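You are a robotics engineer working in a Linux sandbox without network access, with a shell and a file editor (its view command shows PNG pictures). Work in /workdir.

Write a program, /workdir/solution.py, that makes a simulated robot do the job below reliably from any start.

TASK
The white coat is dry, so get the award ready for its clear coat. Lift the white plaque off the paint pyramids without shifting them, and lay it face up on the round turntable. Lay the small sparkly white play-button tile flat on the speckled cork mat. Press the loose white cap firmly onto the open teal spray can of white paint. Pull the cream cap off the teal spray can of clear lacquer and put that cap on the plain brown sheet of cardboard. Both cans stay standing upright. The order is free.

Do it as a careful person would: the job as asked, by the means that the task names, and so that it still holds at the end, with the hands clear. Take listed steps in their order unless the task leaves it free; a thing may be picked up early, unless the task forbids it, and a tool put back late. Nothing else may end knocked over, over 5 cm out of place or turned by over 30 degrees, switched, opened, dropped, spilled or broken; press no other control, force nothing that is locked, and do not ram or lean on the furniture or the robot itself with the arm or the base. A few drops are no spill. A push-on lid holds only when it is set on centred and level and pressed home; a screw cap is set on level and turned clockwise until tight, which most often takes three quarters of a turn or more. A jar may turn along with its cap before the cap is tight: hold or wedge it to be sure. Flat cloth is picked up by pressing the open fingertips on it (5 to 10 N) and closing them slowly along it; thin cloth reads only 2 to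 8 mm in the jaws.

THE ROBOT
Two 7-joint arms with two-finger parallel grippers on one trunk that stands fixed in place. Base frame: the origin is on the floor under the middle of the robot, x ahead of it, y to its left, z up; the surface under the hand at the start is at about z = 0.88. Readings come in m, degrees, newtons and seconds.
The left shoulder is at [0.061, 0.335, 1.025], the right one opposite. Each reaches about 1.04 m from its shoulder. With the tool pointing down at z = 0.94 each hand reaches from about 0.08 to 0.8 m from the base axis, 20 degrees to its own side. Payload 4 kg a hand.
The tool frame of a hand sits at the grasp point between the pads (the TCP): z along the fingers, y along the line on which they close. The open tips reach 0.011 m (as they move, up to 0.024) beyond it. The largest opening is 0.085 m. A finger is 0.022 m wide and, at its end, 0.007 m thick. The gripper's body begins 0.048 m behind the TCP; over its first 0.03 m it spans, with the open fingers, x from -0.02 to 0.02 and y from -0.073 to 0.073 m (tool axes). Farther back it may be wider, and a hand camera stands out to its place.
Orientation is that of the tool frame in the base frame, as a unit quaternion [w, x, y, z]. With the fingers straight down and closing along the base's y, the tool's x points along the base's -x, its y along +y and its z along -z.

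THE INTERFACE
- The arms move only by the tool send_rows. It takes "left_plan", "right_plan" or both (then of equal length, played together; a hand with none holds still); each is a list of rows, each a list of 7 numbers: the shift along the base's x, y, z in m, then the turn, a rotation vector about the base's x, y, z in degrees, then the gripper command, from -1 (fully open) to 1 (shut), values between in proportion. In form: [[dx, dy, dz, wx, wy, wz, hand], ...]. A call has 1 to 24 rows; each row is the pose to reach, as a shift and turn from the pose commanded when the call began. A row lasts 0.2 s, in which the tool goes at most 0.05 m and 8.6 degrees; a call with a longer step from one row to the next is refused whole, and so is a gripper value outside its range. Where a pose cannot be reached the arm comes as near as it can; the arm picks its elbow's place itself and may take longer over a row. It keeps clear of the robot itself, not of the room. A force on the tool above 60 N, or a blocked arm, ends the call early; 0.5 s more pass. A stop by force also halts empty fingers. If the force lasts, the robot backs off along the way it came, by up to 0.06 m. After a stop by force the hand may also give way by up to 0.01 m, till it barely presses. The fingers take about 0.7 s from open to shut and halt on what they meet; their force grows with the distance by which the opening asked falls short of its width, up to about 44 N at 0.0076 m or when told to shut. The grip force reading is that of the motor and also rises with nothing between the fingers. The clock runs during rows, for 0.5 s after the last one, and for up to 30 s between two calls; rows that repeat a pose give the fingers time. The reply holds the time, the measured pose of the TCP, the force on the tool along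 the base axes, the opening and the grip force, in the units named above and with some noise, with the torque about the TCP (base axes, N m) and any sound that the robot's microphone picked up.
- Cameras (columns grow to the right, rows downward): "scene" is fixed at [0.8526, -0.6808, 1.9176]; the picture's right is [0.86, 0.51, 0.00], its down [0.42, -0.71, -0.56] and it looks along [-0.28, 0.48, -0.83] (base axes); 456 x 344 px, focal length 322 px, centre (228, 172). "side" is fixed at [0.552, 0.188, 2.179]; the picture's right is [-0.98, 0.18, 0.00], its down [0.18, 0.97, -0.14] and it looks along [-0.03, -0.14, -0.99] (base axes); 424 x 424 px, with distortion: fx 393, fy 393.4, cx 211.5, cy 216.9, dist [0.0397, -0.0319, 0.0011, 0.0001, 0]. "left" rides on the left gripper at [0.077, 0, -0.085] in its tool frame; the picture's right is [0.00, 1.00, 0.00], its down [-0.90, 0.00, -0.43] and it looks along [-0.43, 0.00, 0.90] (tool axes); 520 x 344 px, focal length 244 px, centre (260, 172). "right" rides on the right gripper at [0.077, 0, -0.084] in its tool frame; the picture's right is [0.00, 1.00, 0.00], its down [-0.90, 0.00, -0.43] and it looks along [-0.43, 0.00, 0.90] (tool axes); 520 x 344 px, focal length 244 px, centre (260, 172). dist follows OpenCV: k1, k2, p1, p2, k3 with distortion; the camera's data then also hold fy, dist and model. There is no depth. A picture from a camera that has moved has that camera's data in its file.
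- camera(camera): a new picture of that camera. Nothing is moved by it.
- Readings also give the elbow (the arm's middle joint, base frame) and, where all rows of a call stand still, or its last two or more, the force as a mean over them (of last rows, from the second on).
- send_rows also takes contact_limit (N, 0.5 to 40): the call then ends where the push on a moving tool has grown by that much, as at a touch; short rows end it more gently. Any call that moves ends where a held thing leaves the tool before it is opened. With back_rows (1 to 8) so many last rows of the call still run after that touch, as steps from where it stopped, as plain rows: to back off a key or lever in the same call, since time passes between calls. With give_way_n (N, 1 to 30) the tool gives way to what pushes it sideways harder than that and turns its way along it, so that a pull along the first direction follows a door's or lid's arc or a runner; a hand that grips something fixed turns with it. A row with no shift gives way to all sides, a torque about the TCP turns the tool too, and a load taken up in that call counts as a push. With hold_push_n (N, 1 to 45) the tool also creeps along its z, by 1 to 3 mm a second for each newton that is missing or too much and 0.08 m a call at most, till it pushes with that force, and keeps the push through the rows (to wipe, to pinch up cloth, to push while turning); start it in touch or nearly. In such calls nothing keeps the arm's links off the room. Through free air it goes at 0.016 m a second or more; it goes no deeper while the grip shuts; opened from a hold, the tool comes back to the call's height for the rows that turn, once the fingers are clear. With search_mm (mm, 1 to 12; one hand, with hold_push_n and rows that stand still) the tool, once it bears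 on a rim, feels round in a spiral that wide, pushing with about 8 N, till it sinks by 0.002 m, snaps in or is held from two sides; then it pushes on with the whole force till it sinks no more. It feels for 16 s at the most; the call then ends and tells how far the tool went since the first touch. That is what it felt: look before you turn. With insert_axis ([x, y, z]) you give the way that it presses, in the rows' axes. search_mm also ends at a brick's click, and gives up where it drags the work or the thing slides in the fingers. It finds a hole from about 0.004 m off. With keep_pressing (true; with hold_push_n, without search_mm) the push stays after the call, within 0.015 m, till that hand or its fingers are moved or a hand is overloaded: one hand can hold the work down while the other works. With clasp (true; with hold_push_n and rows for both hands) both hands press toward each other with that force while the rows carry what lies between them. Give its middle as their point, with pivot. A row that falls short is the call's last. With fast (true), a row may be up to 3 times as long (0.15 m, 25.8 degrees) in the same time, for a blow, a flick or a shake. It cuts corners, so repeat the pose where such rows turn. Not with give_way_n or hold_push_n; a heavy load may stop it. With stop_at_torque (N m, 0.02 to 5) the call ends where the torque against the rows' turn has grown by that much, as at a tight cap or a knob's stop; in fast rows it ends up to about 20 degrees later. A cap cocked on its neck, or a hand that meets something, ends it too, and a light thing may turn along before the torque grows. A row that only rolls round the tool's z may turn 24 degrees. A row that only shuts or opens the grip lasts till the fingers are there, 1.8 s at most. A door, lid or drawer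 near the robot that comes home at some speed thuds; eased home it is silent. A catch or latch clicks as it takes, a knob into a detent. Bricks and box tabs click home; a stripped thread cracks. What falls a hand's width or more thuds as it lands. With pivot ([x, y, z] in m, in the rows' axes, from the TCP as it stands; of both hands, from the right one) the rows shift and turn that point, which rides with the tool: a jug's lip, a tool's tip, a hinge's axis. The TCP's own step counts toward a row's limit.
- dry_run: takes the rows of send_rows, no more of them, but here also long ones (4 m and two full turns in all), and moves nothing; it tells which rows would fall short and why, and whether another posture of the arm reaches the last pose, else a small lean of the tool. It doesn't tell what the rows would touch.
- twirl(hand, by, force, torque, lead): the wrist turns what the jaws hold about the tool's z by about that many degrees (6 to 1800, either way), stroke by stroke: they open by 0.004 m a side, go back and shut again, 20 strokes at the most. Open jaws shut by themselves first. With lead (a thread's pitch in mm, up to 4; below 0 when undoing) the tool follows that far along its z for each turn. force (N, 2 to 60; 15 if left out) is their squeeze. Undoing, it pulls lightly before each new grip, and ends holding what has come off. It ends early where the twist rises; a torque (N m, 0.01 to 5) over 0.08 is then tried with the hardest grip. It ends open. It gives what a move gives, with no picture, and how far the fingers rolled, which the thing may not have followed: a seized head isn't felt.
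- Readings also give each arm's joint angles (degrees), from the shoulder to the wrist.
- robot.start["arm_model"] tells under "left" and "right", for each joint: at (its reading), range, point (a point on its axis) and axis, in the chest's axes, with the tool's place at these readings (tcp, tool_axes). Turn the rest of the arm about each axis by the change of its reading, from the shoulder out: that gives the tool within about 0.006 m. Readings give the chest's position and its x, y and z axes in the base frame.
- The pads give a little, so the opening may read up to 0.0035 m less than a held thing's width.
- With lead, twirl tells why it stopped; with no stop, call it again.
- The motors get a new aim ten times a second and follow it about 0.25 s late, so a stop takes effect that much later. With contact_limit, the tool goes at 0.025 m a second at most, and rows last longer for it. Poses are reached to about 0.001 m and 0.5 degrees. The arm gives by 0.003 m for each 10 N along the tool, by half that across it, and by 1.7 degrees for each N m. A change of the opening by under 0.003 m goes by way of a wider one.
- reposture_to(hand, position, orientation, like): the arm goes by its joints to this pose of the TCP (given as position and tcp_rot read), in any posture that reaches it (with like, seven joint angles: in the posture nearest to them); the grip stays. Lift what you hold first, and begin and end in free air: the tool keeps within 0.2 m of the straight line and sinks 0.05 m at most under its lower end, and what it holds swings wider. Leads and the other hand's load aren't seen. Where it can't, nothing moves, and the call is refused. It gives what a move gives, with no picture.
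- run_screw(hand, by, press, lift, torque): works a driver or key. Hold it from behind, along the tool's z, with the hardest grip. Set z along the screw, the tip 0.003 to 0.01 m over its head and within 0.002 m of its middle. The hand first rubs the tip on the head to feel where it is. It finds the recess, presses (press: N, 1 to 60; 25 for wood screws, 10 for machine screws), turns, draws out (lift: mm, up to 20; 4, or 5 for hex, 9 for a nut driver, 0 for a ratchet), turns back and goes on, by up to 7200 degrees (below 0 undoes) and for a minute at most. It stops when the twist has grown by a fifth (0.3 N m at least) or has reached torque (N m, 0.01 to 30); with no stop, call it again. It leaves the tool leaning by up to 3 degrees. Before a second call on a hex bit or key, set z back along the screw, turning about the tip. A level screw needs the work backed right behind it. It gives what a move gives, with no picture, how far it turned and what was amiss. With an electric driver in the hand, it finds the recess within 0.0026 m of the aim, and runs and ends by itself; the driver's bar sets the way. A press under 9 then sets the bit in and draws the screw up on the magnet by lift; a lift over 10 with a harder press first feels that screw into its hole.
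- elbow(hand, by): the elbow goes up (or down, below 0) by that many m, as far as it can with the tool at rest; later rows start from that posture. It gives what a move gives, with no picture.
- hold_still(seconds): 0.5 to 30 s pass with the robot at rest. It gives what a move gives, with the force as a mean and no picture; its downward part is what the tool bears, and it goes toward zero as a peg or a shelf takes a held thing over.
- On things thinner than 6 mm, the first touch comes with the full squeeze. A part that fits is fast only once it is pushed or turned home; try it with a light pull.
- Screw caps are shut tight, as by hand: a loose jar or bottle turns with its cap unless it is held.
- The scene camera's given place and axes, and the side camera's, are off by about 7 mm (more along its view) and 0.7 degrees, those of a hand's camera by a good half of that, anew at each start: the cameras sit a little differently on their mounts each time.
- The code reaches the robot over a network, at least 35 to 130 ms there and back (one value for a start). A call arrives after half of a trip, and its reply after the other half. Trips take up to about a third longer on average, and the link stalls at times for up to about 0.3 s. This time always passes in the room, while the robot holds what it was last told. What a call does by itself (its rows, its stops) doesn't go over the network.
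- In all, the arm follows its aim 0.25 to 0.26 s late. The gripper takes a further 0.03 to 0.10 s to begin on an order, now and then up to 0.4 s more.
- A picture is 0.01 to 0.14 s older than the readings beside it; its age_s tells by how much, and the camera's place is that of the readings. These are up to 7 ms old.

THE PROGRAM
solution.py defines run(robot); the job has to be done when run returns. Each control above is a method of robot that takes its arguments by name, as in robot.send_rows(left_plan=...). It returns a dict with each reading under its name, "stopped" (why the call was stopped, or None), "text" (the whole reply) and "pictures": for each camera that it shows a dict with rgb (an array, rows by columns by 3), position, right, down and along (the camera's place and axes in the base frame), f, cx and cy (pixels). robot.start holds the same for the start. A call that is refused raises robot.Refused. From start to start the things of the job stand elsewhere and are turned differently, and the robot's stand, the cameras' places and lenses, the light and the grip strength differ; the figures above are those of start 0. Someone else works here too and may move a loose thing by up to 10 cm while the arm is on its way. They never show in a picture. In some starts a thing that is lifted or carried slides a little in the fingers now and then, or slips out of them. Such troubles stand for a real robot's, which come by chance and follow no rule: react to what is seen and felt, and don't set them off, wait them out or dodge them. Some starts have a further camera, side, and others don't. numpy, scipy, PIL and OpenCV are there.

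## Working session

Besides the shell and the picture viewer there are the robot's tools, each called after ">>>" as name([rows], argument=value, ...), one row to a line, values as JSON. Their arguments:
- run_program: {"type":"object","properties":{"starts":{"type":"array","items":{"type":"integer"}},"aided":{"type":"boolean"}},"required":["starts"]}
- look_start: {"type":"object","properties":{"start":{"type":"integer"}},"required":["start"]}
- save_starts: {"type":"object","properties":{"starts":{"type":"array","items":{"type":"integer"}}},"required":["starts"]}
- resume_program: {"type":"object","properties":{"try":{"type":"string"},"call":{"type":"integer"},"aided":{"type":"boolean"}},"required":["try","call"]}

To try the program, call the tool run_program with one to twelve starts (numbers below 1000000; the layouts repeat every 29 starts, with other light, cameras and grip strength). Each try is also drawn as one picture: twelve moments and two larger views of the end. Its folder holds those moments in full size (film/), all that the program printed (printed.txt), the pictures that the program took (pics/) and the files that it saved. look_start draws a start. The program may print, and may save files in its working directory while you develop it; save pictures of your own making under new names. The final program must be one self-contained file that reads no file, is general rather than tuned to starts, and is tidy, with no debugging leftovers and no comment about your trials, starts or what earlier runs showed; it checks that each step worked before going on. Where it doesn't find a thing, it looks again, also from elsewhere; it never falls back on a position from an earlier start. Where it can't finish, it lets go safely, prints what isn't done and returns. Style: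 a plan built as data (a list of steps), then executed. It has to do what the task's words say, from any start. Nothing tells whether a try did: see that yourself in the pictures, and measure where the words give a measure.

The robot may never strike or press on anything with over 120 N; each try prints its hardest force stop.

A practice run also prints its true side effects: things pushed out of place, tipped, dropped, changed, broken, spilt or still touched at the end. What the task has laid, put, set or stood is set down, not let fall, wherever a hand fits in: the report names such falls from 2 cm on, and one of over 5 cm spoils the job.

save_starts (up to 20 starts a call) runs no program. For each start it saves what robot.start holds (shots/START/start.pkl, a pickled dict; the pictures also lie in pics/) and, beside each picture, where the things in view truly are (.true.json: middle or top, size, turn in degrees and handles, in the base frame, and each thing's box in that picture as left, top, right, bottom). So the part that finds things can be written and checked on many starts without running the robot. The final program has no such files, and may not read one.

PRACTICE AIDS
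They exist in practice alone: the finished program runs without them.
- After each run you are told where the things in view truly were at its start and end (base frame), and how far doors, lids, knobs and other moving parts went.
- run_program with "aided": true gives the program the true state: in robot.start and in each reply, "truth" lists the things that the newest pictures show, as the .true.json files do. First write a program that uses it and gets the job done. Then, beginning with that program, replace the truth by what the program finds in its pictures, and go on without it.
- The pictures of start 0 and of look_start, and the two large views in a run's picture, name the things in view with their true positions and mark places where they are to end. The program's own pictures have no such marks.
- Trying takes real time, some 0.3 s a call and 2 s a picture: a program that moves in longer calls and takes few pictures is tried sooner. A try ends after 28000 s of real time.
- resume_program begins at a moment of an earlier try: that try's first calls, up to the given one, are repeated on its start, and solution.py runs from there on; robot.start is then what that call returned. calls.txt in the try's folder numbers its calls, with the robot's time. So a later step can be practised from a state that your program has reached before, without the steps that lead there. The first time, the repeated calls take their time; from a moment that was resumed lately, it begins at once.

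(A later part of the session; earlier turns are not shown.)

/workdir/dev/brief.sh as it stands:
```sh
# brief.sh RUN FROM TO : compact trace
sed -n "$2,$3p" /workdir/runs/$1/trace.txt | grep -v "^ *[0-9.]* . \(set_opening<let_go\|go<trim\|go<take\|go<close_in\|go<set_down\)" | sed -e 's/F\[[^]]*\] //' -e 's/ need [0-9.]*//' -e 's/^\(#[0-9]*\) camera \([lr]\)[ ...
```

>>> run_program(starts=[1,11,13,22,24,25], aided=true)

```text
start 1: the program ran to its end; ended at 319 s after 217 calls; force stops 0; side effects: none; picture: runs/012_start1/film.png
truly, at the start (base frame, m): painted plaque middle [0.539, 0.027, 0.936], turned -90.0 degrees; turntable top [0.41, -0.2, 0.909], turned -90.0 degrees; opal play button middle [0.374, 0.151, 0.883], turned 101.0 degrees; cork mat top [0.411, 0.504, 0.885], turned 0.0 degrees; white paint spray can middle [0.618, 0.269, 0.97], turned -99.0 degrees; lacquer spray can middle [0.668, -0.277, 0.97], turned -1.0 degrees; cardboard scrap middle [0.489, -0.617, 0.881], turned -70.0 degrees; spray can cap middle [0.39, 0.25, 0.905], turned -90.0 degrees; turntable plate middle [0.41, -0.2, 0.902], turned to 0.0 degrees (shut 0.0, open 360.0); paint pyramid middle [0.493, -0.035, 0.903], turned -79.0 degrees; paint pyramid middle [0.476, 0.07, 0.903], turned -91.0 degrees; white paint nozzle middle [0.618, 0.269, 1.072], slid to -0.0 (shut 0.0, open 0.003); paint pyramid middle [0.617, -0.034, 0.903], turned -82.0 degrees; spray can cap middle [0.668, -0.277, 1.061], turned -1.0 degrees; used tape loop middle [0.571, -0.234, 0.888], turned -95.0 degrees; paint pyramid middle [0.598, 0.08, 0.903], turned -52.0 degrees
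truly, at the end (base frame, m): painted plaque middle [0.409, -0.202, 0.918], turned -90.0 degrees; turntable top [0.41, -0.2, 0.909], turned -90.0 degrees; opal play button middle [0.412, 0.505, 0.888], turned 116.0 degrees; cork mat top [0.411, 0.504, 0.885], turned 0.0 degrees; white paint spray can middle [0.618, 0.269, 0.97], turned -98.0 degrees; lacquer spray can middle [0.667, -0.279, 0.97], turned -2.0 degrees; cardboard scrap middle [0.489, -0.617, 0.881], turned -70.0 degrees; spray can cap middle [0.491, -0.619, 0.906], turned 15.0 degrees; cork mat middle [0.411, 0.504, 0.882], turned 2.0 degrees; mixing cup middle [0.575, 0.615, 0.908], turned -90.0 degrees
truly, parts that move: turntable plate turns from 0 (shut) to 360 (open) degrees: 0 at the start, 0 to 0.1 on the way, -0 at the end; white paint nozzle slides from 0 (shut) to 3 (open) mm: -0 at the start, -0 to -0 on the way, -0 at the end; glue gun trigger slides from 0 (shut) to 10 (open) mm: -0 at the start, -0 to -0 on the way, -0 at the end; lacquer nozzle slides from 0 (shut) to 3 (open) mm: -0 at the start, -0 to -0 on the way, -0 at the end
MODE upside
Trouble: the left hand finds no way to where it is needed.

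start 11: the program ran to its end; ended at 393 s after 235 calls; force stops 0; side effects: none; picture: runs/012_start11/film.png
truly, at the start (base frame, m): painted plaque middle [0.589, 0.027, 0.936], turned -90.0 degrees; turntable top [0.46, -0.2, 0.909], turned -90.0 degrees; opal play button middle [0.39, 0.12, 0.883], turned -90.0 degrees; cork mat top [0.446, 0.509, 0.885], turned 91.0 degrees; white paint spray can middle [0.62, 0.454, 0.97], turned -72.0 degrees; lacquer spray can middle [0.664, -0.312, 0.97], turned -107.0 degrees; cardboard scrap middle [0.474, -0.488, 0.881], turned -75.0 degrees; spray can cap middle [0.44, 0.25, 0.905], turned -90.0 degrees; turntable plate middle [0.46, -0.2, 0.902], turned to 0.0 degrees (shut 0.0, open 360.0); paint pyramid middle [0.543, -0.035, 0.903], turned -79.0 degrees; paint pyramid middle [0.526, 0.07, 0.903], turned -91.0 degrees; white paint nozzle middle [0.62, 0.454, 1.072], slid to -0.0 (shut 0.0, open 0.003); spray can cap middle [0.664, -0.312, 1.061], turned -107.0 degrees; paint pyramid middle [0.648, 0.08, 0.903], turned -52.0 degrees; used tape loop middle [0.621, -0.234, 0.888], turned -95.0 degrees; paint pyramid middle [0.667, -0.034, 0.903], turned -82.0 degrees
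truly, at the end (base frame, m): painted plaque middle [0.46, -0.2, 0.918], turned -90.0 degrees; turntable top [0.46, -0.2, 0.909], turned -90.0 degrees; opal play button middle [0.447, 0.51, 0.888], turned -66.0 degrees; cork mat top [0.446, 0.509, 0.885], turned 91.0 degrees; white paint spray can middle [0.62, 0.454, 0.97], turned -72.0 degrees; lacquer spray can middle [0.663, -0.313, 0.97], turned -108.0 degrees; cardboard scrap middle [0.474, -0.488, 0.881], turned -75.0 degrees; spray can cap middle [0.475, -0.49, 0.906], turned -6.0 degrees; cork mat middle [0.446, 0.509, 0.882], turned 92.0 degrees; white paint nozzle middle [0.62, 0.454, 1.072], slid to -0.0 (shut 0.0, open 0.003); spray can cap middle [0.62, 0.454, 1.061], turned -80.0 degrees; mixing cup middle [0.625, 0.615, 0.908], turned -90.0 degrees
truly, parts that move: turntable plate turns from 0 (shut) to 360 (open) degrees: 0 at the start, -0.4 to 0 on the way, -0.3 at the end; white paint nozzle slides from 0 (shut) to 3 (open) mm: -0 at the start, -0 to -0 on the way, -0 at the end; glue gun switch slides from 0 (shut) to 8 (open) mm: 0 at the start, 0 to 0 on the way, 0 at the end; glue gun trigger slides from 0 (shut) to 10 (open) mm: -0 at the start, -0 to -0 on the way, -0 at the end; lacquer nozzle slides from 0 (shut) to 3 (open) mm: -0 at the start, -0 to -0 on the way, -0 at the end
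MODE cream_half
STAGED
Trouble: the right hand finds no way to where it is needed.
Trouble: the right hand finds no way to where it is needed.

start 13: the program ran to its end; ended at 1448 s after 940 calls; force stops 0; side effects: none; picture: runs/012_start13/film.png
truly, at the start (base frame, m): painted plaque middle [0.539, 0.027, 0.936], turned -90.0 degrees; turntable top [0.41, -0.2, 0.909], turned -90.0 degrees; opal play button middle [0.37, 0.122, 0.883], turned 24.0 degrees; cork mat top [0.47, 0.46, 0.885], turned -92.0 degrees; white paint spray can middle [0.719, 0.221, 0.97], turned 113.0 degrees; lacquer spray can middle [0.67, -0.343, 0.97], turned -157.0 degrees; cardboard scrap middle [0.399, -0.553, 0.881], turned 109.0 degrees; spray can cap middle [0.39, 0.25, 0.905], turned -90.0 degrees; turntable plate middle [0.41, -0.2, 0.902], turned to 0.0 degrees (shut 0.0, open 360.0); paint pyramid middle [0.493, -0.035, 0.903], turned -79.0 degrees; paint pyramid middle [0.476, 0.07, 0.903], turned -91.0 degrees; paint pyramid middle [0.617, -0.034, 0.903], turned -82.0 degrees; paint pyramid middle [0.598, 0.08, 0.903], turned -52.0 degrees; used tape loop middle [0.571, -0.234, 0.888], turned -95.0 degrees; white paint nozzle middle [0.719, 0.221, 1.072], slid to -0.0 (shut 0.0, open 0.003); spray can cap middle [0.67, -0.343, 1.061], turned -157.0 degrees
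truly, at the end (base frame, m): painted plaque middle [0.41, -0.201, 0.918], turned -90.0 degrees; turntable top [0.41, -0.2, 0.909], turned -90.0 degrees; opal play button middle [0.471, 0.461, 0.888], turned 24.0 degrees; cork mat top [0.47, 0.46, 0.885], turned -92.0 degrees; white paint spray can middle [0.719, 0.221, 0.97], turned 113.0 degrees; lacquer spray can middle [0.67, -0.343, 0.97], turned -157.0 degrees; cardboard scrap middle [0.399, -0.553, 0.881], turned 109.0 degrees; cork mat middle [0.47, 0.46, 0.882], turned -90.0 degrees; mixing cup middle [0.575, 0.615, 0.908], turned -90.0 degrees
truly, parts that move: turntable plate turns from 0 (shut) to 360 (open) degrees: 0 at the start, 0 to 0 on the way, 0 at the end; white paint nozzle slides from 0 (shut) to 3 (open) mm: -0 at the start, -0 to -0 on the way, -0 at the end; glue gun switch slides from 0 (shut) to 8 (open) mm: 0 at the start, 0 to 0 on the way, 0 at the end
MODE upside
Trouble: the left hand finds no way to where it is needed.
Trouble: the left hand finds no way to where it is needed.
Trouble: the left hand finds no way to where it is needed.
Trouble: the cap cannot be brought to the white can.
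Trouble: the cap cannot be brought to the white can.
Trouble: the cap cannot be brought to the white can.
Trouble: the white cap does not snap on.
Trouble: the lacquer can is not to be found.
Trouble: the lacquer can is not to be found.
Trouble: the lacquer can is not to be found.
Trouble: the lacquer can is not to be found.
Trouble: the lacquer can is not to be found.
Trouble: the lacquer can is not to be found.
Trouble: the lacquer can is not to be found.
Trouble: the lacquer can is not to be found.
Trouble: the lacquer can is not to be found.
Trouble: the lacquer can is not to be found.
Trouble: the lacquer can is not to be found.
Trouble: the lacquer can is not to be found.
NOT DONE: press the white cap onto the can of white paint
NOT DONE: pull the cream cap off the can of lacquer
NOT DONE: put the cream cap on the cardboard
NOT DONE: leave the can of lacquer standing in its place

start 22: the program ran to its end; ended at 603 s after 378 calls; force stops 0; side effects: opal play button was let fall 3 cm into its place; picture: runs/012_start22/film.png
truly, at the start (base frame, m): painted plaque middle [0.539, 0.027, 0.936], turned -90.0 degrees; turntable top [0.41, -0.2, 0.909], turned -90.0 degrees; opal play button middle [0.332, 0.15, 0.883], turned 123.0 degrees; cork mat top [0.367, 0.54, 0.885], turned 100.0 degrees; white paint spray can middle [0.57, 0.37, 0.97], turned 38.0 degrees; lacquer spray can middle [0.643, -0.372, 0.97], turned -38.0 degrees; cardboard scrap middle [0.522, -0.537, 0.881], turned 9.0 degrees; turntable plate middle [0.41, -0.2, 0.902], turned to 0.0 degrees (shut 0.0, open 360.0); spray can cap middle [0.39, 0.25, 0.905], turned -90.0 degrees; paint pyramid middle [0.493, -0.035, 0.903], turned -79.0 degrees; white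 paint nozzle middle [0.57, 0.37, 1.072], slid to -0.0 (shut 0.0, open 0.003); paint pyramid middle [0.476, 0.07, 0.903], turned -91.0 degrees; paint pyramid middle [0.617, -0.034, 0.903], turned -82.0 degrees; used tape loop middle [0.571, -0.233, 0.888], turned -95.0 degrees; paint pyramid middle [0.598, 0.08, 0.903], turned -52.0 degrees; spray can cap middle [0.643, -0.372, 1.061], turned -38.0 degrees
truly, at the end (base frame, m): painted plaque middle [0.41, -0.2, 0.918], turned -135.0 degrees; turntable top [0.41, -0.2, 0.909], turned -90.0 degrees; opal play button middle [0.297, 0.488, 0.888], turned 122.0 degrees; cork mat top [0.367, 0.54, 0.885], turned 100.0 degrees; white paint spray can middle [0.571, 0.37, 0.97], turned 39.0 degrees; lacquer spray can middle [0.643, -0.372, 0.97], turned -38.0 degrees; cardboard scrap middle [0.522, -0.537, 0.881], turned 9.0 degrees; cork mat middle [0.367, 0.54, 0.882], turned 102.0 degrees; spray can cap middle [0.526, -0.533, 0.906], turned -34.0 degrees; spray can cap middle [0.571, 0.37, 1.061], turned -102.0 degrees; mixing cup middle [0.575, 0.615, 0.908], turned -90.0 degrees; spray can cap middle [0.335, -1.0, 1.061], turned -75.0 degrees
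truly, parts that move: turntable plate turns from 0 (shut) to 360 (open) degrees: 0 at the start, 0 to 0.1 on the way, 0 at the end; white paint nozzle slides from 0 (shut) to 3 (open) mm: -0 at the start, -0 to -0 on the way, -0 at the end; lacquer nozzle slides from 0 (shut) to 3 (open) mm: -0 at the start, -0 to -0 on the way, -0 at the end
MODE moved
SHIFT white can [0.023 0.087 0.   ]
SHIFT mat [-0.073 -0.056  0.   ]
SHIFT turntable [ 0.063 -0.043  0.   ]
SHIFT cardboard [0.025 0.095 0.   ]
SHIFT lacquer can [-0.061  0.077  0.   ]
SHIFT tile [0.076 0.015 0.   ]
SHIFT white cap [0.078 0.054 0.   ]
STAGED
Trouble: the white cap has slipped from the fingers.
Trouble: the tile has slipped from the fingers.
Trouble: the tile has slipped from the fingers.
Trouble: the tile has slipped from the fingers.
Trouble: the tile has slipped from the fingers.
Trouble: the tile has slipped from the fingers.
Trouble: the left hand was stopped: stopped in row 1 (left hand): the held thing left the tool; the commanded pose is now the measured one.
NOT DONE: lay the tile on the cork mat

start 24: the program ran to its end; ended at 316 s after 216 calls; force stops 0; side effects: rag bag was pushed out of place; picture: runs/012_start24/film.png
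truly, at the start (base frame, m): painted plaque middle [0.439, 0.077, 0.936], turned -90.0 degrees; turntable top [0.31, -0.15, 0.909], turned -90.0 degrees; opal play button middle [0.289, 0.177, 0.883], turned 88.0 degrees; cork mat top [0.274, 0.587, 0.885], turned -101.0 degrees; white paint spray can middle [0.611, 0.389, 0.97], turned -92.0 degrees; lacquer spray can middle [0.615, -0.495, 0.97], turned -168.0 degrees; cardboard scrap middle [0.389, -0.602, 0.881], turned -10.0 degrees; spray can cap middle [0.29, 0.3, 0.905], turned -90.0 degrees; white paint nozzle middle [0.611, 0.389, 1.072], slid to -0.0 (shut 0.0, open 0.003); paint pyramid middle [0.517, 0.016, 0.903], turned -82.0 degrees; paint pyramid middle [0.393, 0.015, 0.903], turned -79.0 degrees; paint pyramid middle [0.376, 0.12, 0.903], turned -91.0 degrees; used tape loop middle [0.471, -0.184, 0.888], turned -95.0 degrees; turntable plate middle [0.31, -0.15, 0.902], turned to 0.0 degrees (shut 0.0, open 360.0); paint pyramid middle [0.498, 0.13, 0.903], turned -52.0 degrees; cork mat middle [0.274, 0.587, 0.882], turned -99.0 degrees
truly, at the end (base frame, m): painted plaque middle [0.311, -0.15, 0.918], turned -90.0 degrees; turntable top [0.31, -0.15, 0.909], turned -90.0 degrees; opal play button middle [0.274, 0.588, 0.888], turned -101.0 degrees; cork mat top [0.274, 0.587, 0.885], turned -101.0 degrees; white paint spray can middle [0.611, 0.389, 0.97], turned -92.0 degrees; lacquer spray can middle [0.616, -0.495, 0.97], turned -167.0 degrees; cardboard scrap middle [0.389, -0.602, 0.881], turned -10.0 degrees; cork mat middle [0.274, 0.587, 0.882], turned -99.0 degrees; mixing cup middle [0.475, 0.665, 0.908], turned -90.0 degrees; spray can cap middle [0.235, -0.95, 1.061],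 turned -75.0 degrees; spray can cap middle [0.611, 0.389, 1.061], turned 44.0 degrees; grey primer spray can middle [0.235, -0.95, 0.97], turned -75.0 degrees; resin mould middle [0.49, 0.825, 0.888], turned -90.0 degrees; hot glue gun middle [0.625, 0.715, 0.949], turned 180.0 degrees
truly, parts that move: white paint nozzle slides from 0 (shut) to 3 (open) mm: -0 at the start, -0 to -0 on the way, -0 at the end; turntable plate turns from 0 (shut) to 360 (open) degrees: 0 at the start, 0 to 0.2 on the way, 0.2 at the end; glue gun switch slides from 0 (shut) to 8 (open) mm: 0 at the start, 0 to 0 on the way, 0 at the end; glue gun trigger slides from 0 (shut) to 10 (open) mm: -0 at the start, -0 to -0 on the way, -0 at the end; lacquer nozzle slides from 0 (shut) to 3 (open) mm: -0 at the start, -0 to -0 on the way, -0 at the end
MODE moved
SHIFT white can [ 0.046 -0.062  0.   ]
SHIFT mat [0.06  0.061 0.   ]
SHIFT turntable [-0.098  0.003  0.   ]
SHIFT cardboard [ 0.096 -0.023  0.   ]
SHIFT lacquer can [0.01  0.097 0.   ]
SHIFT tile [-0.068  0.023  0.   ]
SHIFT white cap [ 0.066 -0.064  0.   ]
STAGED
Trouble: the left hand finds no way to where it is needed.
Trouble: the left hand finds no way to where it is needed.
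Trouble: the left hand finds no way to where it is needed.
Trouble: the left hand finds no way to where it is needed.
Trouble: the left hand finds no way to where it is needed.
Trouble: the left hand finds no way to where it is needed.
NOT DONE: put the cream cap on the cardboard

start 25: the program ran to its end; ended at 321 s after 228 calls; force stops 0; side effects: none; picture: runs/012_start25/film.png
truly, at the start (base frame, m): painted plaque middle [0.539, -0.023, 0.936], turned -90.0 degrees; turntable top [0.41, -0.25, 0.909], turned -90.0 degrees; opal play button middle [0.347, 0.094, 0.883], turned 118.0 degrees; cork mat top [0.47, 0.41, 0.885], turned -92.0 degrees; white paint spray can middle [0.568, 0.173, 0.97], turned 163.0 degrees; lacquer spray can middle [0.794, -0.251, 0.97], turned 90.0 degrees; cardboard scrap middle [0.388, -0.556, 0.881], turned 50.0 degrees; white paint nozzle middle [0.568, 0.173, 1.072], slid to -0.0 (shut 0.0, open 0.003); spray can cap middle [0.39, 0.2, 0.905], turned -90.0 degrees; turntable plate middle [0.41, -0.25, 0.902], turned to 0.0 degrees (shut 0.0, open 360.0); paint pyramid middle [0.493, -0.085, 0.903], turned -79.0 degrees; paint pyramid middle [0.476, 0.02, 0.903], turned -91.0 degrees; cork mat middle [0.47, 0.41, 0.882], turned -90.0 degrees; paint pyramid middle [0.598, 0.03, 0.903], turned -52.0 degrees; used tape loop middle [0.571, -0.284, 0.888], turned -95.0 degrees; paint pyramid middle [0.617, -0.084, 0.903], turned -82.0 degrees
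truly, at the end (base frame, m): painted plaque middle [0.411, -0.248, 0.918], turned -90.0 degrees; turntable top [0.41, -0.25, 0.909], turned -90.0 degrees; opal play button middle [0.47, 0.41, 0.888], turned -139.0 degrees; cork mat top [0.47, 0.41, 0.885], turned -92.0 degrees; white paint spray can middle [0.569, 0.172, 0.97], turned 163.0 degrees; lacquer spray can middle [0.794, -0.251, 0.97], turned 90.0 degrees; cardboard scrap middle [0.388, -0.556, 0.881], turned 50.0 degrees; spray can cap middle [0.389, -0.554, 0.906], turned 89.0 degrees; mixing cup middle [0.575, 0.565, 0.908], turned -90.0 degrees; cork mat middle [0.47, 0.41, 0.882], turned -90.0 degrees
truly, parts that move: white paint nozzle slides from 0 (shut) to 3 (open) mm: -0 at the start, -0 to -0 on the way, -0 at the end; turntable plate turns from 0 (shut) to 360 (open) degrees: 0 at the start, -0.4 to 0 on the way, -0.4 at the end; glue gun switch slides from 0 (shut) to 8 (open) mm: 0 at the start, 0 to 0 on the way, 0 at the end; lacquer nozzle slides from 0 (shut) to 3 (open) mm: -0 at the start, -0 to -0 on the way, -0 at the end
MODE moved
SHIFT white can [-0.009  0.097  0.   ]
SHIFT mat [-0.09  -0.011  0.   ]
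SHIFT turntable [-0.047 -0.056  0.   ]
SHIFT cardboard [-0.076  0.059  0.   ]
SHIFT lacquer can [-0.083  0.016  0.   ]
SHIFT tile [ 0.04  -0.071  0.   ]
SHIFT white cap [-0.081  0.     0.   ]
STAGED
```

```bash
cd /workdir/runs/012_start22; grep -n ">>" trace.txt; cat ../../dev/p8_body.py
```

```text
25:>> MODE moved
26:>> SHIFT white can [0.023 0.087 0.   ]
27:>> SHIFT mat [-0.073 -0.056  0.   ]
28:>> SHIFT turntable [ 0.063 -0.043  0.   ]
29:>> SHIFT cardboard [0.025 0.095 0.   ]
30:>> SHIFT lacquer can [-0.061  0.077  0.   ]
31:>> SHIFT tile [0.076 0.015 0.   ]
32:>> SHIFT white cap [0.078 0.054 0.   ]
33:>> STAGED
53:>> Trouble: the white cap has slipped from the fingers.
149:>> Trouble: the tile has slipped from the fingers.
172:>> Trouble: the tile has slipped from the fingers.
197:>> Trouble: the tile has slipped from the fingers.
236:>> Trouble: the tile has slipped from the fingers.
262:>> Trouble: the tile has slipped from the fingers.
264:>> Trouble: the left hand was stopped: stopped in row 1 (left hand): the held thing left the tool; the commanded pose is now the measured one.
415:>> Done: press the white cap onto the can of white paint
416:>> NOT DONE: lay the tile on the cork mat
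417:>> Done: lay the plaque on the turntable
418:>> Done: pull the cream cap off the can of lacquer
419:>> Done: put the cream cap on the cardboard
420:>> Done: leave the can of lacquer standing in its place
_survey=Job.survey
def _drop(self,arm):
    """let the load fall, as in a slip"""
    thing=arm.load.thing; arm.load=None; arm.set_opening(OPEN); thing.found,thing.fallen=False,True
    arm.go(arm.drawn_in(arm.pose.backed(0.06)),step=0.02)
def _staged(self):
    _survey(self)
    here=np.array([*self.link.robot.start['left_position'],*self.link.robot.start['right_position']])
    mode=_MODES[min(_MODES,key=lambda k:length(here-k))]; print('MODE',mode)
    T=self.things; L,R=self.arms['left'],self.arms['right']
    if mode in('side','upside'):
        cap=T['white cap']; self.mover.park(R)
        self.take(L,cap,lambda:self.round_grasps(L,cap,0.028,[(0,50.0),(0.2,60.0)])); self.lift(L,0.03); self.put_aside(L,(90.0,-90.0))
        if mode=='upside':
            self.take(L,cap,lambda:self.righting_grasps(L,cap)[:4]); self.lift(L,0.03); self.put_aside(L,(180.0,))
        cap.found,cap.fallen=False,True
    if mode.startswith('capdrop'):
        cap=T['white cap']; self.mover.park(R); can=T['white can']
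        self.take(L,cap,lambda:self.capping_grasps(L,cap,can)); self.lift(L,0.03); self.bring_beside(L,can)
        if mode=='capdrop_over':
            L.go(L.load.resting_on(can.point(z=CAN_RIM),L.pose.heading).raised(0.06),step=0.015)
        if mode=='capdrop_low':
            for h in(0.06,0.025): L.go(L.load.resting_on(can.point(z=CAN_RIM),L.pose.heading).raised(h),step=0.015)
        if mode=='capdrop_half':
            L.go(L.load.resting_on(can.point(z=CAN_RIM),L.pose.heading).raised(0.06).shifted(-0.03*level(L.pose.heading)),step=0.015)
        _drop(self,L)
    if mode.startswith('plaque'):
        share=float(mode[6:]); p=T['plaque']; tt=T['turntable']; self.mover.park(L)
        self.take(R,p,lambda:self.plaque_grasps(R,p),(tt,self.pyramids)); self.lift(R,0.022)
        R.go(R.pose.shifted(share*(tt.foot-p.foot)*(1,1,0)),step=0.02); _drop(self,R)
    if mode=='can':
        can=T['lacquer can']; self.mover.park(L)
        self.take(R,can,lambda:self.can_grasps(R,can)); can.home=can.foot; self.lift(R,0.008); _drop(self,R)
    if mode.startswith('cream'):
        can=T['lacquer can']; cap=T['cream cap']; self.mover.park(L); self.pull_cap_off(R,cap,can)
        if mode=='cream_half': R.go(R.pose.shifted(-0.035*level(R.pose.heading)),step=0.015)
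        _drop(self,R)
    if mode=='moved':
        dice=np.random.default_rng(int(here.sum()*1e4))
        def shift(t):
            for _ in range(50):
                d=dice.uniform(0.07,0.1)*level(dice.uniform(0,360))
                if all(o is t or o.height<0.01 or o.distance(t.middle+d)>0.04+t.radius for o in self.mover.obstacles() if o.name!='pyramids' or t.name!='plaque') if not isinstance(t,Heap) else 0: break
            t.foot=t.foot+d; print('SHIFT',t.name,d.round(3))
        self.mover.fixtures=[f for f in self.mover.fixtures if not isinstance(f,Heap)]
        for n in('white can','mat','turntable','cardboard','lacquer can','tile','white cap'): shift(T[n])
    print('STAGED')
Job.survey=_staged
```

```bash
cd /workdir/runs/012_start24; grep -n ">>" trace.txt;  cd ../012_start13; grep -n ">>" trace.txt
```

```text
25:>> MODE moved
26:>> SHIFT white can [ 0.046 -0.062  0.   ]
27:>> SHIFT mat [0.06  0.061 0.   ]
28:>> SHIFT turntable [-0.098  0.003  0.   ]
29:>> SHIFT cardboard [ 0.096 -0.023  0.   ]
30:>> SHIFT lacquer can [0.01  0.097 0.   ]
31:>> SHIFT tile [-0.068  0.023  0.   ]
32:>> SHIFT white cap [ 0.066 -0.064  0.   ]
33:>> STAGED
214:>> Trouble: the left hand finds no way to where it is needed.
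216:>> Trouble: the left hand finds no way to where it is needed.
218:>> Trouble: the left hand finds no way to where it is needed.
220:>> Trouble: the left hand finds no way to where it is needed.
222:>> Trouble: the left hand finds no way to where it is needed.
224:>> Trouble: the left hand finds no way to where it is needed.
252:>> Done: press the white cap onto the can of white paint
253:>> Done: lay the tile on the cork mat
254:>> Done: lay the plaque on the turntable
255:>> Done: pull the cream cap off the can of lacquer
256:>> NOT DONE: put the cream cap on the cardboard
257:>> Done: leave the can of lacquer standing in its place
25:>> MODE upside
66:>> Trouble: the left hand finds no way to where it is needed.
67:>> Trouble: the left hand finds no way to where it is needed.
68:>> Trouble: the left hand finds no way to where it is needed.
146:>> Trouble: the cap cannot be brought to the white can.
224:>> Trouble: the cap cannot be brought to the white can.
303:>> Trouble: the cap cannot be brought to the white can.
380:>> Trouble: the white cap does not snap on.
484:>> Trouble: the lacquer can is not to be found.
527:>> Trouble: the lacquer can is not to be found.
570:>> Trouble: the lacquer can is not to be found.
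613:>> Trouble: the lacquer can is not to be found.
656:>> Trouble: the lacquer can is not to be found.
699:>> Trouble: the lacquer can is not to be found.
742:>> Trouble: the lacquer can is not to be found.
785:>> Trouble: the lacquer can is not to be found.
828:>> Trouble: the lacquer can is not to be found.
871:>> Trouble: the lacquer can is not to be found.
914:>> Trouble: the lacquer can is not to be found.
957:>> Trouble: the lacquer can is not to be found.
982:>> NOT DONE: press the white cap onto the can of white paint
983:>> Done: lay the tile on the cork mat
984:>> Done: lay the plaque on the turntable
985:>> NOT DONE: pull the cream cap off the can of lacquer
986:>> NOT DONE: put the cream cap on the cardboard
987:>> NOT DONE: leave the can of lacquer standing in its place
```

```bash
cd /workdir/dev; sh brief.sh 012_start22 124 270 200
```

```text
 188.1 L set_opening<take<lay_tile n2 p[0.3318, 0.1513, 0.8982] h-57 t-0 op0.0691 J[-12, 26, -60, 119, 29, 50, -8]  
 190.1 L set_opening<take<lay_tile n2 p[0.3329, 0.1507, 0.9038] h-56 t0 op0.0 J[-12, 25, -60, 118, 29, 51, -8]  
 192.1 L set_opening<take<lay_tile n2 p[0.333, 0.1508, 0.9036] h-56 t-0 op0.0848 J[-12, 25, -60, 118, 28, 51, -8]  
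 194.3 L go<withdraw<take<lay_tile n2 p[0.332, 0.1514, 0.998] h-56 t0 op0.0848 J[-24, 17, -71, 108, 17, 66, 3]  
 195.2 L go<travel<choose<approach n1 p[0.3458, 0.1304, 0.998] h-56 t-0 op0.0848 J[-16, 20, -67, 104, 20, 68, 0]  
#34 l picture tile [tile [0.332, 0.15, 0.883]->[0.372, 0.061, 0.883] yaw 122.0 tilt 0]
   = look OK [0.71 0.21] moved 98.4 tile mid [0.3712, 0.0619, 0.8827] yaw 122 lean 0.0 err -0.8,0.9,-0.3 truetilt 0
 198.1 L go<travel<choose<approach n8 p[0.3733, 0.063, 0.9981] h-57 t0 op0.0848 J[-1, 29, -63, 94, 26, 73, -9]  
#35 l picture tile
   = look OK [0.72] moved 0.5 tile mid [0.3708, 0.062, 0.8827] yaw 122 lean 0.0 err -1.2,1.0,-0.3 truetilt 0
#36 l picture tile
   = look OK [0.72] moved 0.8 tile mid [0.3715, 0.0625, 0.8827] yaw 122 lean 0.0 err -0.5,1.5,-0.3 truetilt 0
 203.3 L feel<take<lay_tile n9 p[0.3724, 0.0622, 0.8979] h-57 t0 op0.0848 J[3, 36, -56, 104, 34, 58, -16]  
 205.2 L set_opening<take<lay_tile n2 p[0.3725, 0.0624, 0.8985] h-57 t0 op0.0699 J[3, 36, -56, 104, 34, 58, -16]  
 206.6 L set_opening<take<lay_tile n2 p[0.3725, 0.0624, 0.8988] h-57 t0 op0.0652 J[3, 36, -56, 104, 34, 58, -16]  
 208.0 L go<lift<lay_tile n4 p[0.3719, 0.0621, 0.9286] h-57 t0 op0.0652 J[1, 33, -58, 102, 31, 62, -13]  
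#37 l picture tile [tile [0.372, 0.061, 0.883]->[0.372, 0.061, 0.913] yaw 122.0 tilt 0]
   = look_in_hand OK [0.64 0.59] moved 0.9 tile mid [0.3714, 0.0628, 0.9124] yaw 122 lean 0.0 err -0.6,1.8,-0.6 truetilt 0
 211.0 L go<travel<carry<lay n18 p[0.3586, 0.1366, 0.9299] h-57 t0 op0.0002 J[-13, 27, -63, 111, 29, 58, -6]  stopped in row 6 (left hand): the held thing left the tool; the commanded pose is now the 
>> Trouble: the tile has slipped from the fingers.
 212.0 L go<withdraw<empty_hand n2 p[0.3587, 0.1354, 0.9905] h-57 t0 op0.0002 J[-18, 23, -69, 104, 23, 68, -1]  
 213.7 L set_opening<empty_hand n2 p[0.3583, 0.1361, 0.9903] h-57 t0 op0.0848 J[-18, 23, -69, 104, 23, 68, -1]  
 216.1 L go<travel<overlook<find n8 p[0.3589, 0.1392, 1.1698] h-82 t15 op0.0848 J[-51, 19, -98, 84, 10, 85, 36]  
#38 l picture tile [tile [0.372, 0.061, 0.913]->[0.346, 0.103, 0.883] yaw 123.0 tilt 0]
 218.3 L go<travel<overlook<find n7 p[0.2754, 0.1461, 1.1522] h-41 t25 op0.0848 J[-97, 25, -154, 108, 18, 70, -18]  
#39 l picture tile
 220.6 L go<travel<overlook<find n7 p[0.2934, 0.0642, 1.1693] h-1 t15 op0.0848 J[-92, 0, -148, 86, 12, 85, -54]  
#40 l picture tile
   = search OK [0.78 0.75 0.29] moved 57.6 tile mid [0.3446, 0.1042, 0.8828] yaw 124 lean 0.0 err -1.4,1.2,-0.2 truetilt 0
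 234.7 L go<travel<choose<approach n12 p[0.3429, 0.1027, 0.998] h-57 t0 op0.0848 J[-111, -13, -138, 103, -10, 66, 32]  
#41 l picture tile
   = look OK [0.74] moved 0.7 tile mid [0.3452, 0.1042, 0.8828] yaw 124 lean 0.0 err -0.8,1.2,-0.2 truetilt 0
#42 l picture tile
   = look OK [0.75] moved 0.1 tile mid [0.3453, 0.1042, 0.8828] yaw 124 lean 0.0 err -0.7,1.2,-0.2 truetilt 0
 241.7 L feel<take<lay_tile n9 p[0.3449, 0.1028, 0.8982] h-57 t0 op0.0848 J[-115, -22, -140, 113, -19, 50, 41]  
 244.4 L set_opening<take<lay_tile n2 p[0.3463, 0.1051, 0.8981] h-57 t0 op0.0701 J[-115, -22, -140, 113, -19, 50, 42]  
 245.6 L set_opening<take<lay_tile n2 p[0.3463, 0.1051, 0.8984] h-57 t0 op0.065 J[-115, -22, -140, 113, -19, 50, 42]  
 247.3 L go<lift<lay_tile n4 p[0.345, 0.1049, 0.9291] h-57 t0 op0.0 J[-114, -19, -139, 111, -15, 54, 38]  stopped in row 4 (left hand): the held thing left the tool; the commanded pose is now the meas
>> Trouble: the tile has slipped from the fingers.
 248.3 L go<withdraw<empty_hand n2 p[0.3447, 0.1048, 0.9886] h-57 t0 op0.0 J[-110, -14, -136, 104, -11, 65, 34]  
 250.1 L set_opening<empty_hand n2 p[0.3449, 0.105, 0.9885] h-57 t0 op0.0852 J[-110, -14, -136, 104, -11, 65, 34]  
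 252.5 L go<travel<overlook<find n8 p[0.3307, 0.1805, 1.1691] h-79 t15 op0.0852 J[-112, 8, -133, 90, -6, 86, 58]  
#43 l picture tile [tile [0.346, 0.103, 0.883]->[0.358, 0.111, 0.883] yaw 123.0 tilt 0]
 254.6 L go<travel<overlook<find n6 p[0.2608, 0.2773, 1.1091] h-64 t40 op0.0852 J[-126, 44, -135, 121, -1, 66, 53]  
#44 l picture tile
 258.4 L go<travel<overlook<find n12 p[0.2677, 0.1025, 1.1688] h1 t15 op0.0852 J[-114, 6, -171, 92, 13, 86, -57]  
#45 l picture tile
   = search OK [0.76 0.73 0.39] moved 13.8 tile mid [0.3565, 0.1123, 0.8828] yaw 123 lean 0.0 err -1.5,1.3,-0.2 truetilt 0
 270.0 L go<travel<choose<approach n12 p[0.3565, 0.1113, 0.9972] h-57 t-0 op0.0852 J[-113, -15, -137, 102, -11, 67, 36]  
#46 l picture tile
   = look OK [0.74] moved 0.5 tile mid [0.3567, 0.1119, 0.8828] yaw 123 lean 0.0 err -1.3,0.9,-0.2 truetilt 0
#47 l picture tile
   = look OK [0.74] moved 0.1 tile mid [0.3568, 0.1118, 0.8828] yaw 123 lean 0.0 err -1.2,0.8,-0.2 truetilt 0
 276.3 L feel<take<lay_tile n9 p[0.3571, 0.1121, 0.8971] h-57 t-0 op0.0852 J[-117, -23, -139, 112, -19, 50, 45]  
 278.3 L set_opening<take<lay_tile n2 p[0.3572, 0.1119, 0.8976] h-57 t0 op0.0689 J[-117, -23, -139, 112, -19, 50, 45]  
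 280.0 L set_opening<take<lay_tile n2 p[0.3572, 0.1118, 0.8981] h-57 t0 op0.0647 J[-117, -23, -139, 112, -19, 50, 45]  
 282.1 L go<lift<lay_tile n4 p[0.3571, 0.1114, 0.9276] h-57 t0 op0.0647 J[-116, -20, -139, 110, -16, 55, 41]  
#48 l picture tile [tile [0.358, 0.111, 0.883]->[0.358, 0.11, 0.913] yaw 123.0 tilt 0]
   = look_in_hand OK [0.63 0.61] moved 1.8 tile mid [0.3579, 0.1105, 0.9132] yaw 123 lean 0.0 err -0.1,0.5,0.2 truetilt 0
 287.4 L go<travel<carry<lay n16 p[0.2928, 0.4742, 0.9314] h-57 t0 op0.0 J[-159, -11, -114, 124, -13, 52, 110]  stopped in row 16 (left hand): the held thing left the tool; the commanded pose is now t
>> Trouble: the tile has slipped from the fingers.
 288.4 L go<withdraw<empty_hand n2 p[0.2938, 0.4738, 0.9905] h-57 t0 op0.0 J[-143, -2, -105, 116, -3, 62, 96]  
 290.1 L set_opening<empty_hand n2 p[0.294, 0.4746, 0.9905] h-57 t0 op0.0852 J[-143, -2, -105, 116, -3, 62, 96]  
 294.1 L go<travel<overlook<find n12 p[0.3407, 0.1858, 1.1699] h-77 t15 op0.0852 J[-128, 6, -143, 90, -9, 87, 61]  
#49 l picture tile [tile [0.358, 0.11, 0.913]->[0.289, 0.45, 0.888] yaw 125.0 tilt 0]
 297.1 L go<travel<overlook<find n7 p[0.2575, 0.1857, 1.1521] h-37 t25 op0.0852 J[-136, 28, -172, 111, 3, 71, 1]  
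#50 l picture tile
 299.4 L go<travel<overlook<find n7 p[0.2808, 0.1049, 1.1702] h3 t15 op0.0852 J[-116, 5, -171, 90, 13, 87, -57]  
#51 l picture tile
   = search FAIL [0.28 0.25 0.23] moved 0.0 tile mid [0.3579, 0.1105, 0.9132] yaw 123 lean 0.0 err 68.9,-339.5,25.2 truetilt 0
 313.2 L go<tour<find<approach n13 p[0.421, 0.2485, 1.1997] h-95 t8 op0.0852 J[-43, 24, -85, 68, 18, 103, 60]  
#52 l picture tile
 317.5 R go<tour<find<approach n18 p[0.4203, -0.2497, 1.1985] h95 t8 op0.0854 J[25, 8, 24, 70, -11, 102, 91]  
#53 r picture tile
 320.4 L go<tour<find<approach n11 p[0.4215, 0.1998, 1.25] h-10 t22 op0.0852 J[-70, -15, -65, 75, -18, 88, 9]  
#54 l picture tile
 323.3 R go<tour<find<approach n11 p[0.42, -0.2001, 1.2494] h10 t22 op0.0854 J[34, -4, 9, 77, 6, 85, -14]  
#55 r picture tile
 324.7 L go<tour<find<approach n3 p[0.5206, 0.24, 1.2502] h-5 t42 op0.0852 J[-69, -15, -59, 87, -24, 59, 15]  
#56 l picture tile
 326.0 R go<tour<find<approach n3 p[0.5198, -0.2401, 1.2497] h5 t42 op0.0854 J[34, -7, 16, 90, 12, 56, -16]  
#57 r picture tile
 328.1 L go<tour<find<approach n5 p[0.4704, 0.4584, 1.2509] h30 t25 op0.0852 J[-120, -10, -88, 72, -10, 82, 0]  
#58 l picture tile
 330.0 R go<tour<find<approach n5 p[0.4701, -0.4616, 1.2488] h-30 t25 op0.0854 J[18, 0, 30, 75, 8, 81, -17]  
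#59 r picture tile
   = search OK [0.75 0.71 0.47] moved 347.2 tile mid [0.2879, 0.4496, 0.8877] yaw 125 lean 0.0 err -1.1,-0.4,-0.3 truetilt 0
 360.5 L go<travel<choose<approach n18 p[0.289, 0.4493, 1.0027] h-55 t-0 op0.0852 J[-125, 9, -104, 117, 9, 65, 71]  
#60 l picture tile
   = look OK [0.67] moved 1.6 tile mid [0.2882, 0.4512, 0.8877] yaw 125 lean 0.0 err -0.8,1.2,-0.3 truetilt 0
#61 l picture tile
   = look OK [0.68] moved 0.2 tile mid [0.2884, 0.4512, 0.8877] yaw 125 lean 0.0 err -0.6,1.2,-0.3 truetilt 0
 366.9 L feel<take<lay_tile n9 p[0.2883, 0.4504, 0.9029] h-55 t0 op0.0852 J[-84, 16, -66, 129, 21, 45, 58]  
 368.9 L set_opening<take<lay_tile n2 p[0.2884, 0.4505, 0.9032] h-55 t0 op0.0694 J[-84, 16, -66, 129, 21, 45, 58]  
 370.2 L set_opening<take<lay_tile n2 p[0.2884, 0.4505, 0.9034] h-55 t-0 op0.0645 J[-84, 16, -66, 129, 21, 46, 58]  
 372.2 L go<lift<lay_tile n4 p[0.289, 0.4496, 0.9334] h-55 t-0 op0.0001 J[-92, 11, -72, 126, 14, 51, 65]  stopped in row 4 (left hand): the held thing left the tool; the commanded pose is now the meas
>> Trouble: the tile has slipped from the fingers.
 373.4 L go<withdraw<empty_hand n2 p[0.2903, 0.4507, 0.9924] h-55 t-0 op0.0001 J[-103, -4, -69, 118, -4, 63, 90]  
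 375.2 L set_opening<empty_hand n2 p[0.2902, 0.4505, 0.9924] h-55 t-0 op0.0852 J[-103, -4, -69, 118, -4, 63, 90]  
 377.5 R go<travel<park n7 p[0.2995, -0.6004, 1.2075] h-45 t15 op0.0854 J[4, -7, 46, 83, 6, 86, -2]  
 380.2 L go<travel<overlook<find n10 p[0.2133, 0.4692, 1.1696] h-13 t15 op0.0852 J[-108, -21, -22, 100, -23, 101, 95]  
#62 l picture tile [tile [0.289, 0.45, 0.888]->[0.287, 0.446, 0.888] yaw 126.0 tilt 0]
 383.3 L go<travel<overlook<find n11 p[0.2103, 0.3517, 1.1517] h52 t25 op0.0852 J[-104, -56, -8, 111, -26, 104, 35]  
#63 l picture tile
 385.1 L go<travel<overlook<find n5 p[0.2582, 0.3799, 1.1702] h67 t15 op0.0852 J[-113, -47, -28, 99, -27, 106, 11]  
#64 l picture tile
   = search OK [0.71 0.67 0.67] moved 5.2 tile mid [0.2853, 0.447, 0.8877] yaw 127 lean 0.0 err -1.7,1.0,-0.3 truetilt 0
 400.8 L go<travel<choose<approach n20 p[0.2861, 0.4478, 1.0035] h-54 t0 op0.0852 J[-75, -4, -44, 117, -3, 65, 86]  
#65 l picture tile
   = look OK [0.67] moved 1.3 tile mid [0.2863, 0.4478, 0.8877] yaw 126 lean 0.0 err -0.7,1.8,-0.3 truetilt 0
#66 l picture tile
   = look OK [0.68] moved 0.3 tile mid [0.286, 0.4478, 0.8877] yaw 127 lean 0.0 err -1.0,1.8,-0.3 truetilt 0
 406.7 L feel<take<lay_tile n9 p[0.2865, 0.4475, 0.9025] h-53 t0 op0.0852 J[-70, 10, -47, 130, 10, 43, 68]  
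 408.6 L set_opening<take<lay_tile n2 p[0.2868, 0.4478, 0.9029] h-53 t0 op0.0692 J[-70, 10, -47, 130, 10, 43, 68]  
 410.0 L set_opening<take<lay_tile n2 p[0.2867, 0.4479, 0.9033] h-53 t0 op0.0647 J[-70, 10, -47, 130, 10, 43, 68]  
 411.4 L go<lift<lay_tile n4 p[0.2863, 0.4477, 0.9329] h-53 t0 op0.0647 J[-74, 5, -48, 126, 4, 50, 75]  
#67 l picture tile [tile [0.287, 0.446, 0.888]->[0.287, 0.447, 0.918] yaw 127.0 tilt 0]
   = look_in_hand OK [0.60 0.56] moved 2.2 tile mid [0.2873, 0.4471, 0.9185] yaw 127 lean 0.2 err 0.3,0.1,0.5 truetilt 0
 413.8 L go<travel<carry<lay n2 p[0.292, 0.4859, 0.9321] h-53 t0 op0.0 J[-75, 9, -45, 123, 8, 50, 78]  stopped in row 2 (left hand): the held thing left the tool; the commanded pose is now the measure
>> Trouble: the tile has slipped from the fingers.
 414.5 L go<withdraw<empty_hand n2 p[0.2922, 0.4857, 0.932] h-53 t0 op0.0 J[-75, 9, -45, 123, 8, 50, 78]  stopped in row 1 (left hand): the held thing left the tool; the commanded pose is now the meas
>> Trouble: the left hand was stopped: stopped in row 1 (left hand): the held thing left the tool; the commanded pose is now the measured one.
 419.3 L go<travel<park n20 p[0.3002, 0.6005, 1.2099] h45 t15 op0.0 J[-92, -3, -38, 80, -4, 86, 8]  
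 424.3 R go<travel<choose<approach n20 p[0.5822, -0.02, 1.1263] h91 t16 op0.0854 J[26, 38, 11, 38, -22, 97, 68]  
 425.3 R go<travel<choose<approach n2 p[0.6119, -0.0027, 1.0476] h90 t16 op0.0854 J[28, 43, 13, 44, -24, 87, 71]  
#68 r picture plaque [tile [0.287, 0.447, 0.918]->[0.297, 0.488, 0.888] yaw 122.0 tilt 0]
   = look OK [0.69] moved 1.0 plaque mid [0.5391, 0.0275, 0.9366] yaw 0 lean 0.0 err 0.1,0.5,0.6 truetilt 0
```

```bash
cd /workdir/dev; sh brief.sh 012_start24 175 256 220
```

```text
#49 l picture lacquer can
   = look OK [0.62] moved 0.4 lacquer can mid [0.616, -0.4939, 0.983] yaw -0 lean 0.0 err 1.0,1.1,13.0 truetilt 0
 230.4 L feel<take<pull_cap_off n9 p[0.6172, -0.4949, 0.9682] h-56 t78 op0.0851 J[73, 85, 80, 41, -145, 24, 69]  
 233.3 L set_opening<take<pull_cap_off n2 p[0.616, -0.4945, 0.9672] h-56 t78 op0.0699 J[74, 85, 80, 41, -146, 24, 69]  
 235.0 L set_opening<take<pull_cap_off n2 p[0.6156, -0.4947, 0.9673] h-56 t78 op0.0654 J[74, 85, 80, 41, -146, 24, 69]  
 238.0 R go<travel<choose<approach n10 p[0.5804, -0.4586, 1.1559] h-46 t30 op0.0854 J[-4, 13, -1, 78, 22, 67, -48]  
#50 r picture lacquer can
   = look OK [0.61] moved 1.1 lacquer can mid [0.6153, -0.4947, 0.983] yaw -0 lean 0.0 err -0.7,0.3,13.0 truetilt 0
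#51 r picture lacquer can
   = look OK [0.58] moved 0.1 lacquer can mid [0.6153, -0.4948, 0.983] yaw -0 lean 0.0 err -0.7,0.2,13.0 truetilt 0
 243.2 R feel<take<pull_cap_off n9 p[0.614, -0.4959, 1.0698] h-46 t30 op0.0854 J[-7, 20, 0, 84, 22, 52, -49]  
 245.9 R set_opening<take<pull_cap_off n2 p[0.615, -0.4946, 1.0694] h-46 t30 op0.0701 J[-6, 20, 0, 84, 23, 52, -49]  
 247.3 R set_opening<take<pull_cap_off n2 p[0.615, -0.4945, 1.0694] h-46 t30 op0.0637 J[-7, 20, 0, 84, 23, 52, -49]  
 249.5 R go<pull_cap_off n8 p[0.6157, -0.4947, 1.0931] h-46 t30 op0.0637 J[-7, 19, 0, 81, 22, 56, -47] pop 
 250.9 R go<pull_cap_off n4 p[0.6153, -0.495, 1.1368] h-46 t30 op0.0637 J[-7, 19, 0, 74, 20, 64, -44]  
#52 r picture cream cap [cream cap [0.616, -0.495, 1.061]->[0.616, -0.495, 1.129] yaw -167.0 tilt 0]
   = look_in_hand OK [0.58 0.52] moved 0.8 cream cap mid [0.6148, -0.4951, 1.1288] yaw 0 lean 0.2 err -1.2,-0.1,-0.2 truetilt 0
 253.8 L go<let_go<pull_cap_off n3 p[0.5941, -0.4615, 0.9759] h-56 t78 op0.0849 J[80, 84, 82, 57, -153, 33, 76]  
 254.8 L go<withdraw<let_go<pull_cap_off n2 p[0.5612, -0.4125, 0.9887] h-56 t78 op0.0849 J[87, 82, 85, 74, -156, 43, 80]  
 259.7 R go<travel<carry<put_aside n16 p[0.7134, -0.396, 0.9406] h-46 t30 op0.0637 J[5, 39, 1, 77, 30, 47, -68]  
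#53 r picture cream cap [cream cap [0.616, -0.495, 1.129]->[0.715, -0.396, 0.936] yaw -167.0 tilt 0]
   = look_in_hand OK [0.57 0.48] moved 3.1 cream cap mid [0.7141, -0.3962, 0.9354] yaw -0 lean 0.4 err -0.9,-0.2,-0.6 truetilt 0
 264.8 R feel<set_down<put_aside<empty_hand n14 p[0.7133, -0.3958, 0.913] h-46 t30 op0.0637 J[6, 41, 2, 79, 31, 43, -70]  stopped in row 9 (right hand): the force on the tool changed by as much as was asked; the commande
 267.3 R go<let_go<set_down<put_aside n3 p[0.7003, -0.3815, 0.9481] h-46 t30 op0.0851 J[7, 37, 2, 79, 30, 47, -69]  
 268.3 R go<withdraw<let_go<set_down n2 p[0.6792, -0.3596, 0.9986] h-46 t30 op0.0851 J[10, 32, 1, 79, 28, 54, -69]  
#54 r picture cream cap [cream cap [0.715, -0.396, 0.936]->[0.713, -0.396, 0.905] yaw -167.0 tilt 0]
   = look OK [0.61] moved 1.3 cream cap mid [0.7127, -0.3959, 0.9054] yaw -0 lean 0.0 err -0.3,0.1,0.4 truetilt 0
 271.7 L go<unwind<travel<park n18 p[0.5039, -0.3251, 1.1166] h-56 t55 op0.0849 J[91, 56, 89, 72, -96, 58, 48]  
>> Trouble: the left hand finds no way to where it is needed.
 273.1 L go<unwind<travel<park n10 p[0.5039, -0.3253, 1.1167] h-56 t55 op0.0849 J[91, 56, 89, 72, -96, 58, 48]  
>> Trouble: the left hand finds no way to where it is needed.
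 274.3 L go<unwind<travel<park n10 p[0.5039, -0.3253, 1.1167] h-56 t55 op0.0849 J[91, 56, 89, 72, -96, 58, 48]  
>> Trouble: the left hand finds no way to where it is needed.
 275.5 L go<unwind<travel<park n10 p[0.5039, -0.3253, 1.1167] h-56 t55 op0.0849 J[91, 56, 89, 72, -96, 58, 48]  
>> Trouble: the left hand finds no way to where it is needed.
 276.7 L go<unwind<travel<park n10 p[0.5039, -0.3253, 1.1167] h-56 t55 op0.0849 J[91, 56, 89, 72, -96, 58, 48]  
>> Trouble: the left hand finds no way to where it is needed.
 277.9 L go<unwind<travel<park n10 p[0.5039, -0.3253, 1.1167] h-56 t55 op0.0849 J[91, 56, 89, 72, -96, 58, 48]  
>> Trouble: the left hand finds no way to where it is needed.
 282.6 R go<travel<park<review n15 p[0.3004, -0.6001, 1.2113] h-45 t15 op0.0851 J[-25, -4, 21, 82, 1, 87, 2]  
 287.0 L go<travel<overlook<review n18 p[0.5192, 0.3796, 1.1825] h5 t25 op0.0849 J[61, 28, 111, 85, -43, 84, 39]  
#55 l picture white can
   = look OK [0.61] moved 0.3 white can mid [0.6109, 0.3904, 0.983] yaw 0 lean 0.0 err -0.1,1.4,13.0 truetilt 0
 291.2 L go<travel<overlook<review n10 p[0.2148, 0.5167, 1.0871] h50 t25 op0.0849 J[69, 35, 164, 124, -28, 73, 49]  
#56 l picture tile
   = look OK [0.74] moved 0.2 tile mid [0.2734, 0.5886, 0.8877] yaw -101 lean 0.0 err -0.6,0.6,-0.3 truetilt 0
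 292.8 L go<travel<overlook<review n1 p[0.2157, 0.5158, 1.0816] h50 t25 op0.0849 J[69, 36, 163, 125, -28, 73, 49]  
#57 l picture mat
   = look OK [0.65] moved 0.2 mat mid [0.274, 0.5877, 0.8825] yaw 81 lean 0.0 err -0.0,0.7,0.5 truetilt 0
 295.9 L go<travel<park<review n7 p[0.301, 0.6013, 1.2107] h45 t15 op0.0849 J[62, 9, 128, 82, -12, 89, 19]  
 300.3 R go<travel<overlook<review n14 p[0.2804, -0.1734, 1.1339] h36 t10 op0.0851 J[2, -14, -22, 102, -7, 81, 11]  
#58 r picture plaque
   = look OK [0.73] moved 0.0 plaque mid [0.311, -0.1502, 0.9176] yaw -0 lean 0.0 err 0.0,-0.2,-0.4 truetilt 0
 303.2 R go<travel<overlook<review n1 p[0.2787, -0.1741, 1.1108] h36 t10 op0.0851 J[3, -14, -22, 106, -7, 77, 12]  
#59 r picture turntable
   = look OK [0.67] moved 0.4 turntable mid [0.3094, -0.1505, 0.894] yaw 0 lean 0.0 err -0.6,-0.5,-8.0 truetilt None
 307.1 R go<travel<overlook<review n12 p[0.6209, -0.3883, 1.1046] h-5 t25 op0.0851 J[-8, 16, -2, 80, 1, 57, 0]  
#60 r picture cream cap
   = look OK [0.67] moved 0.3 cream cap mid [0.7125, -0.3961, 0.9054] yaw -0 lean 0.0 err -0.5,-0.1,0.4 truetilt 0
 309.7 R go<travel<overlook<review n6 p[0.5259, -0.469, 1.1821] h-16 t25 op0.0851 J[-15, 5, 1, 80, 0, 68, 1]  
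#61 r picture lacquer can
   = look OK [0.65] moved 0.3 lacquer can mid [0.6155, -0.4945, 0.983] yaw -0 lean 0.0 err -0.5,0.5,13.0 truetilt 0
 312.5 R go<travel<overlook<review n7 p[0.4078, -0.5732, 1.0808] h-34 t25 op0.0851 J[-24, -1, 10, 107, 0, 49, 0]  
#62 r picture cardboard
   = look OK [0.65 0.42 0.40] moved 97.0 cardboard mid [0.3896, -0.6015, 0.8805] yaw 168 lean 0.0 err 0.6,0.5,-0.5 truetilt 0
 315.5 R go<travel<park n7 p[0.2994, -0.6003, 1.2106] h-45 t15 op0.0851 J[-29, -4, 18, 82, 0, 86, 2]  
>> Done: press the white cap onto the can of white paint
>> Done: lay the tile on the cork mat
>> Done: lay the plaque on the turntable
>> Done: pull the cream cap off the can of lacquer
>> NOT DONE: put the cream cap on the cardboard
```

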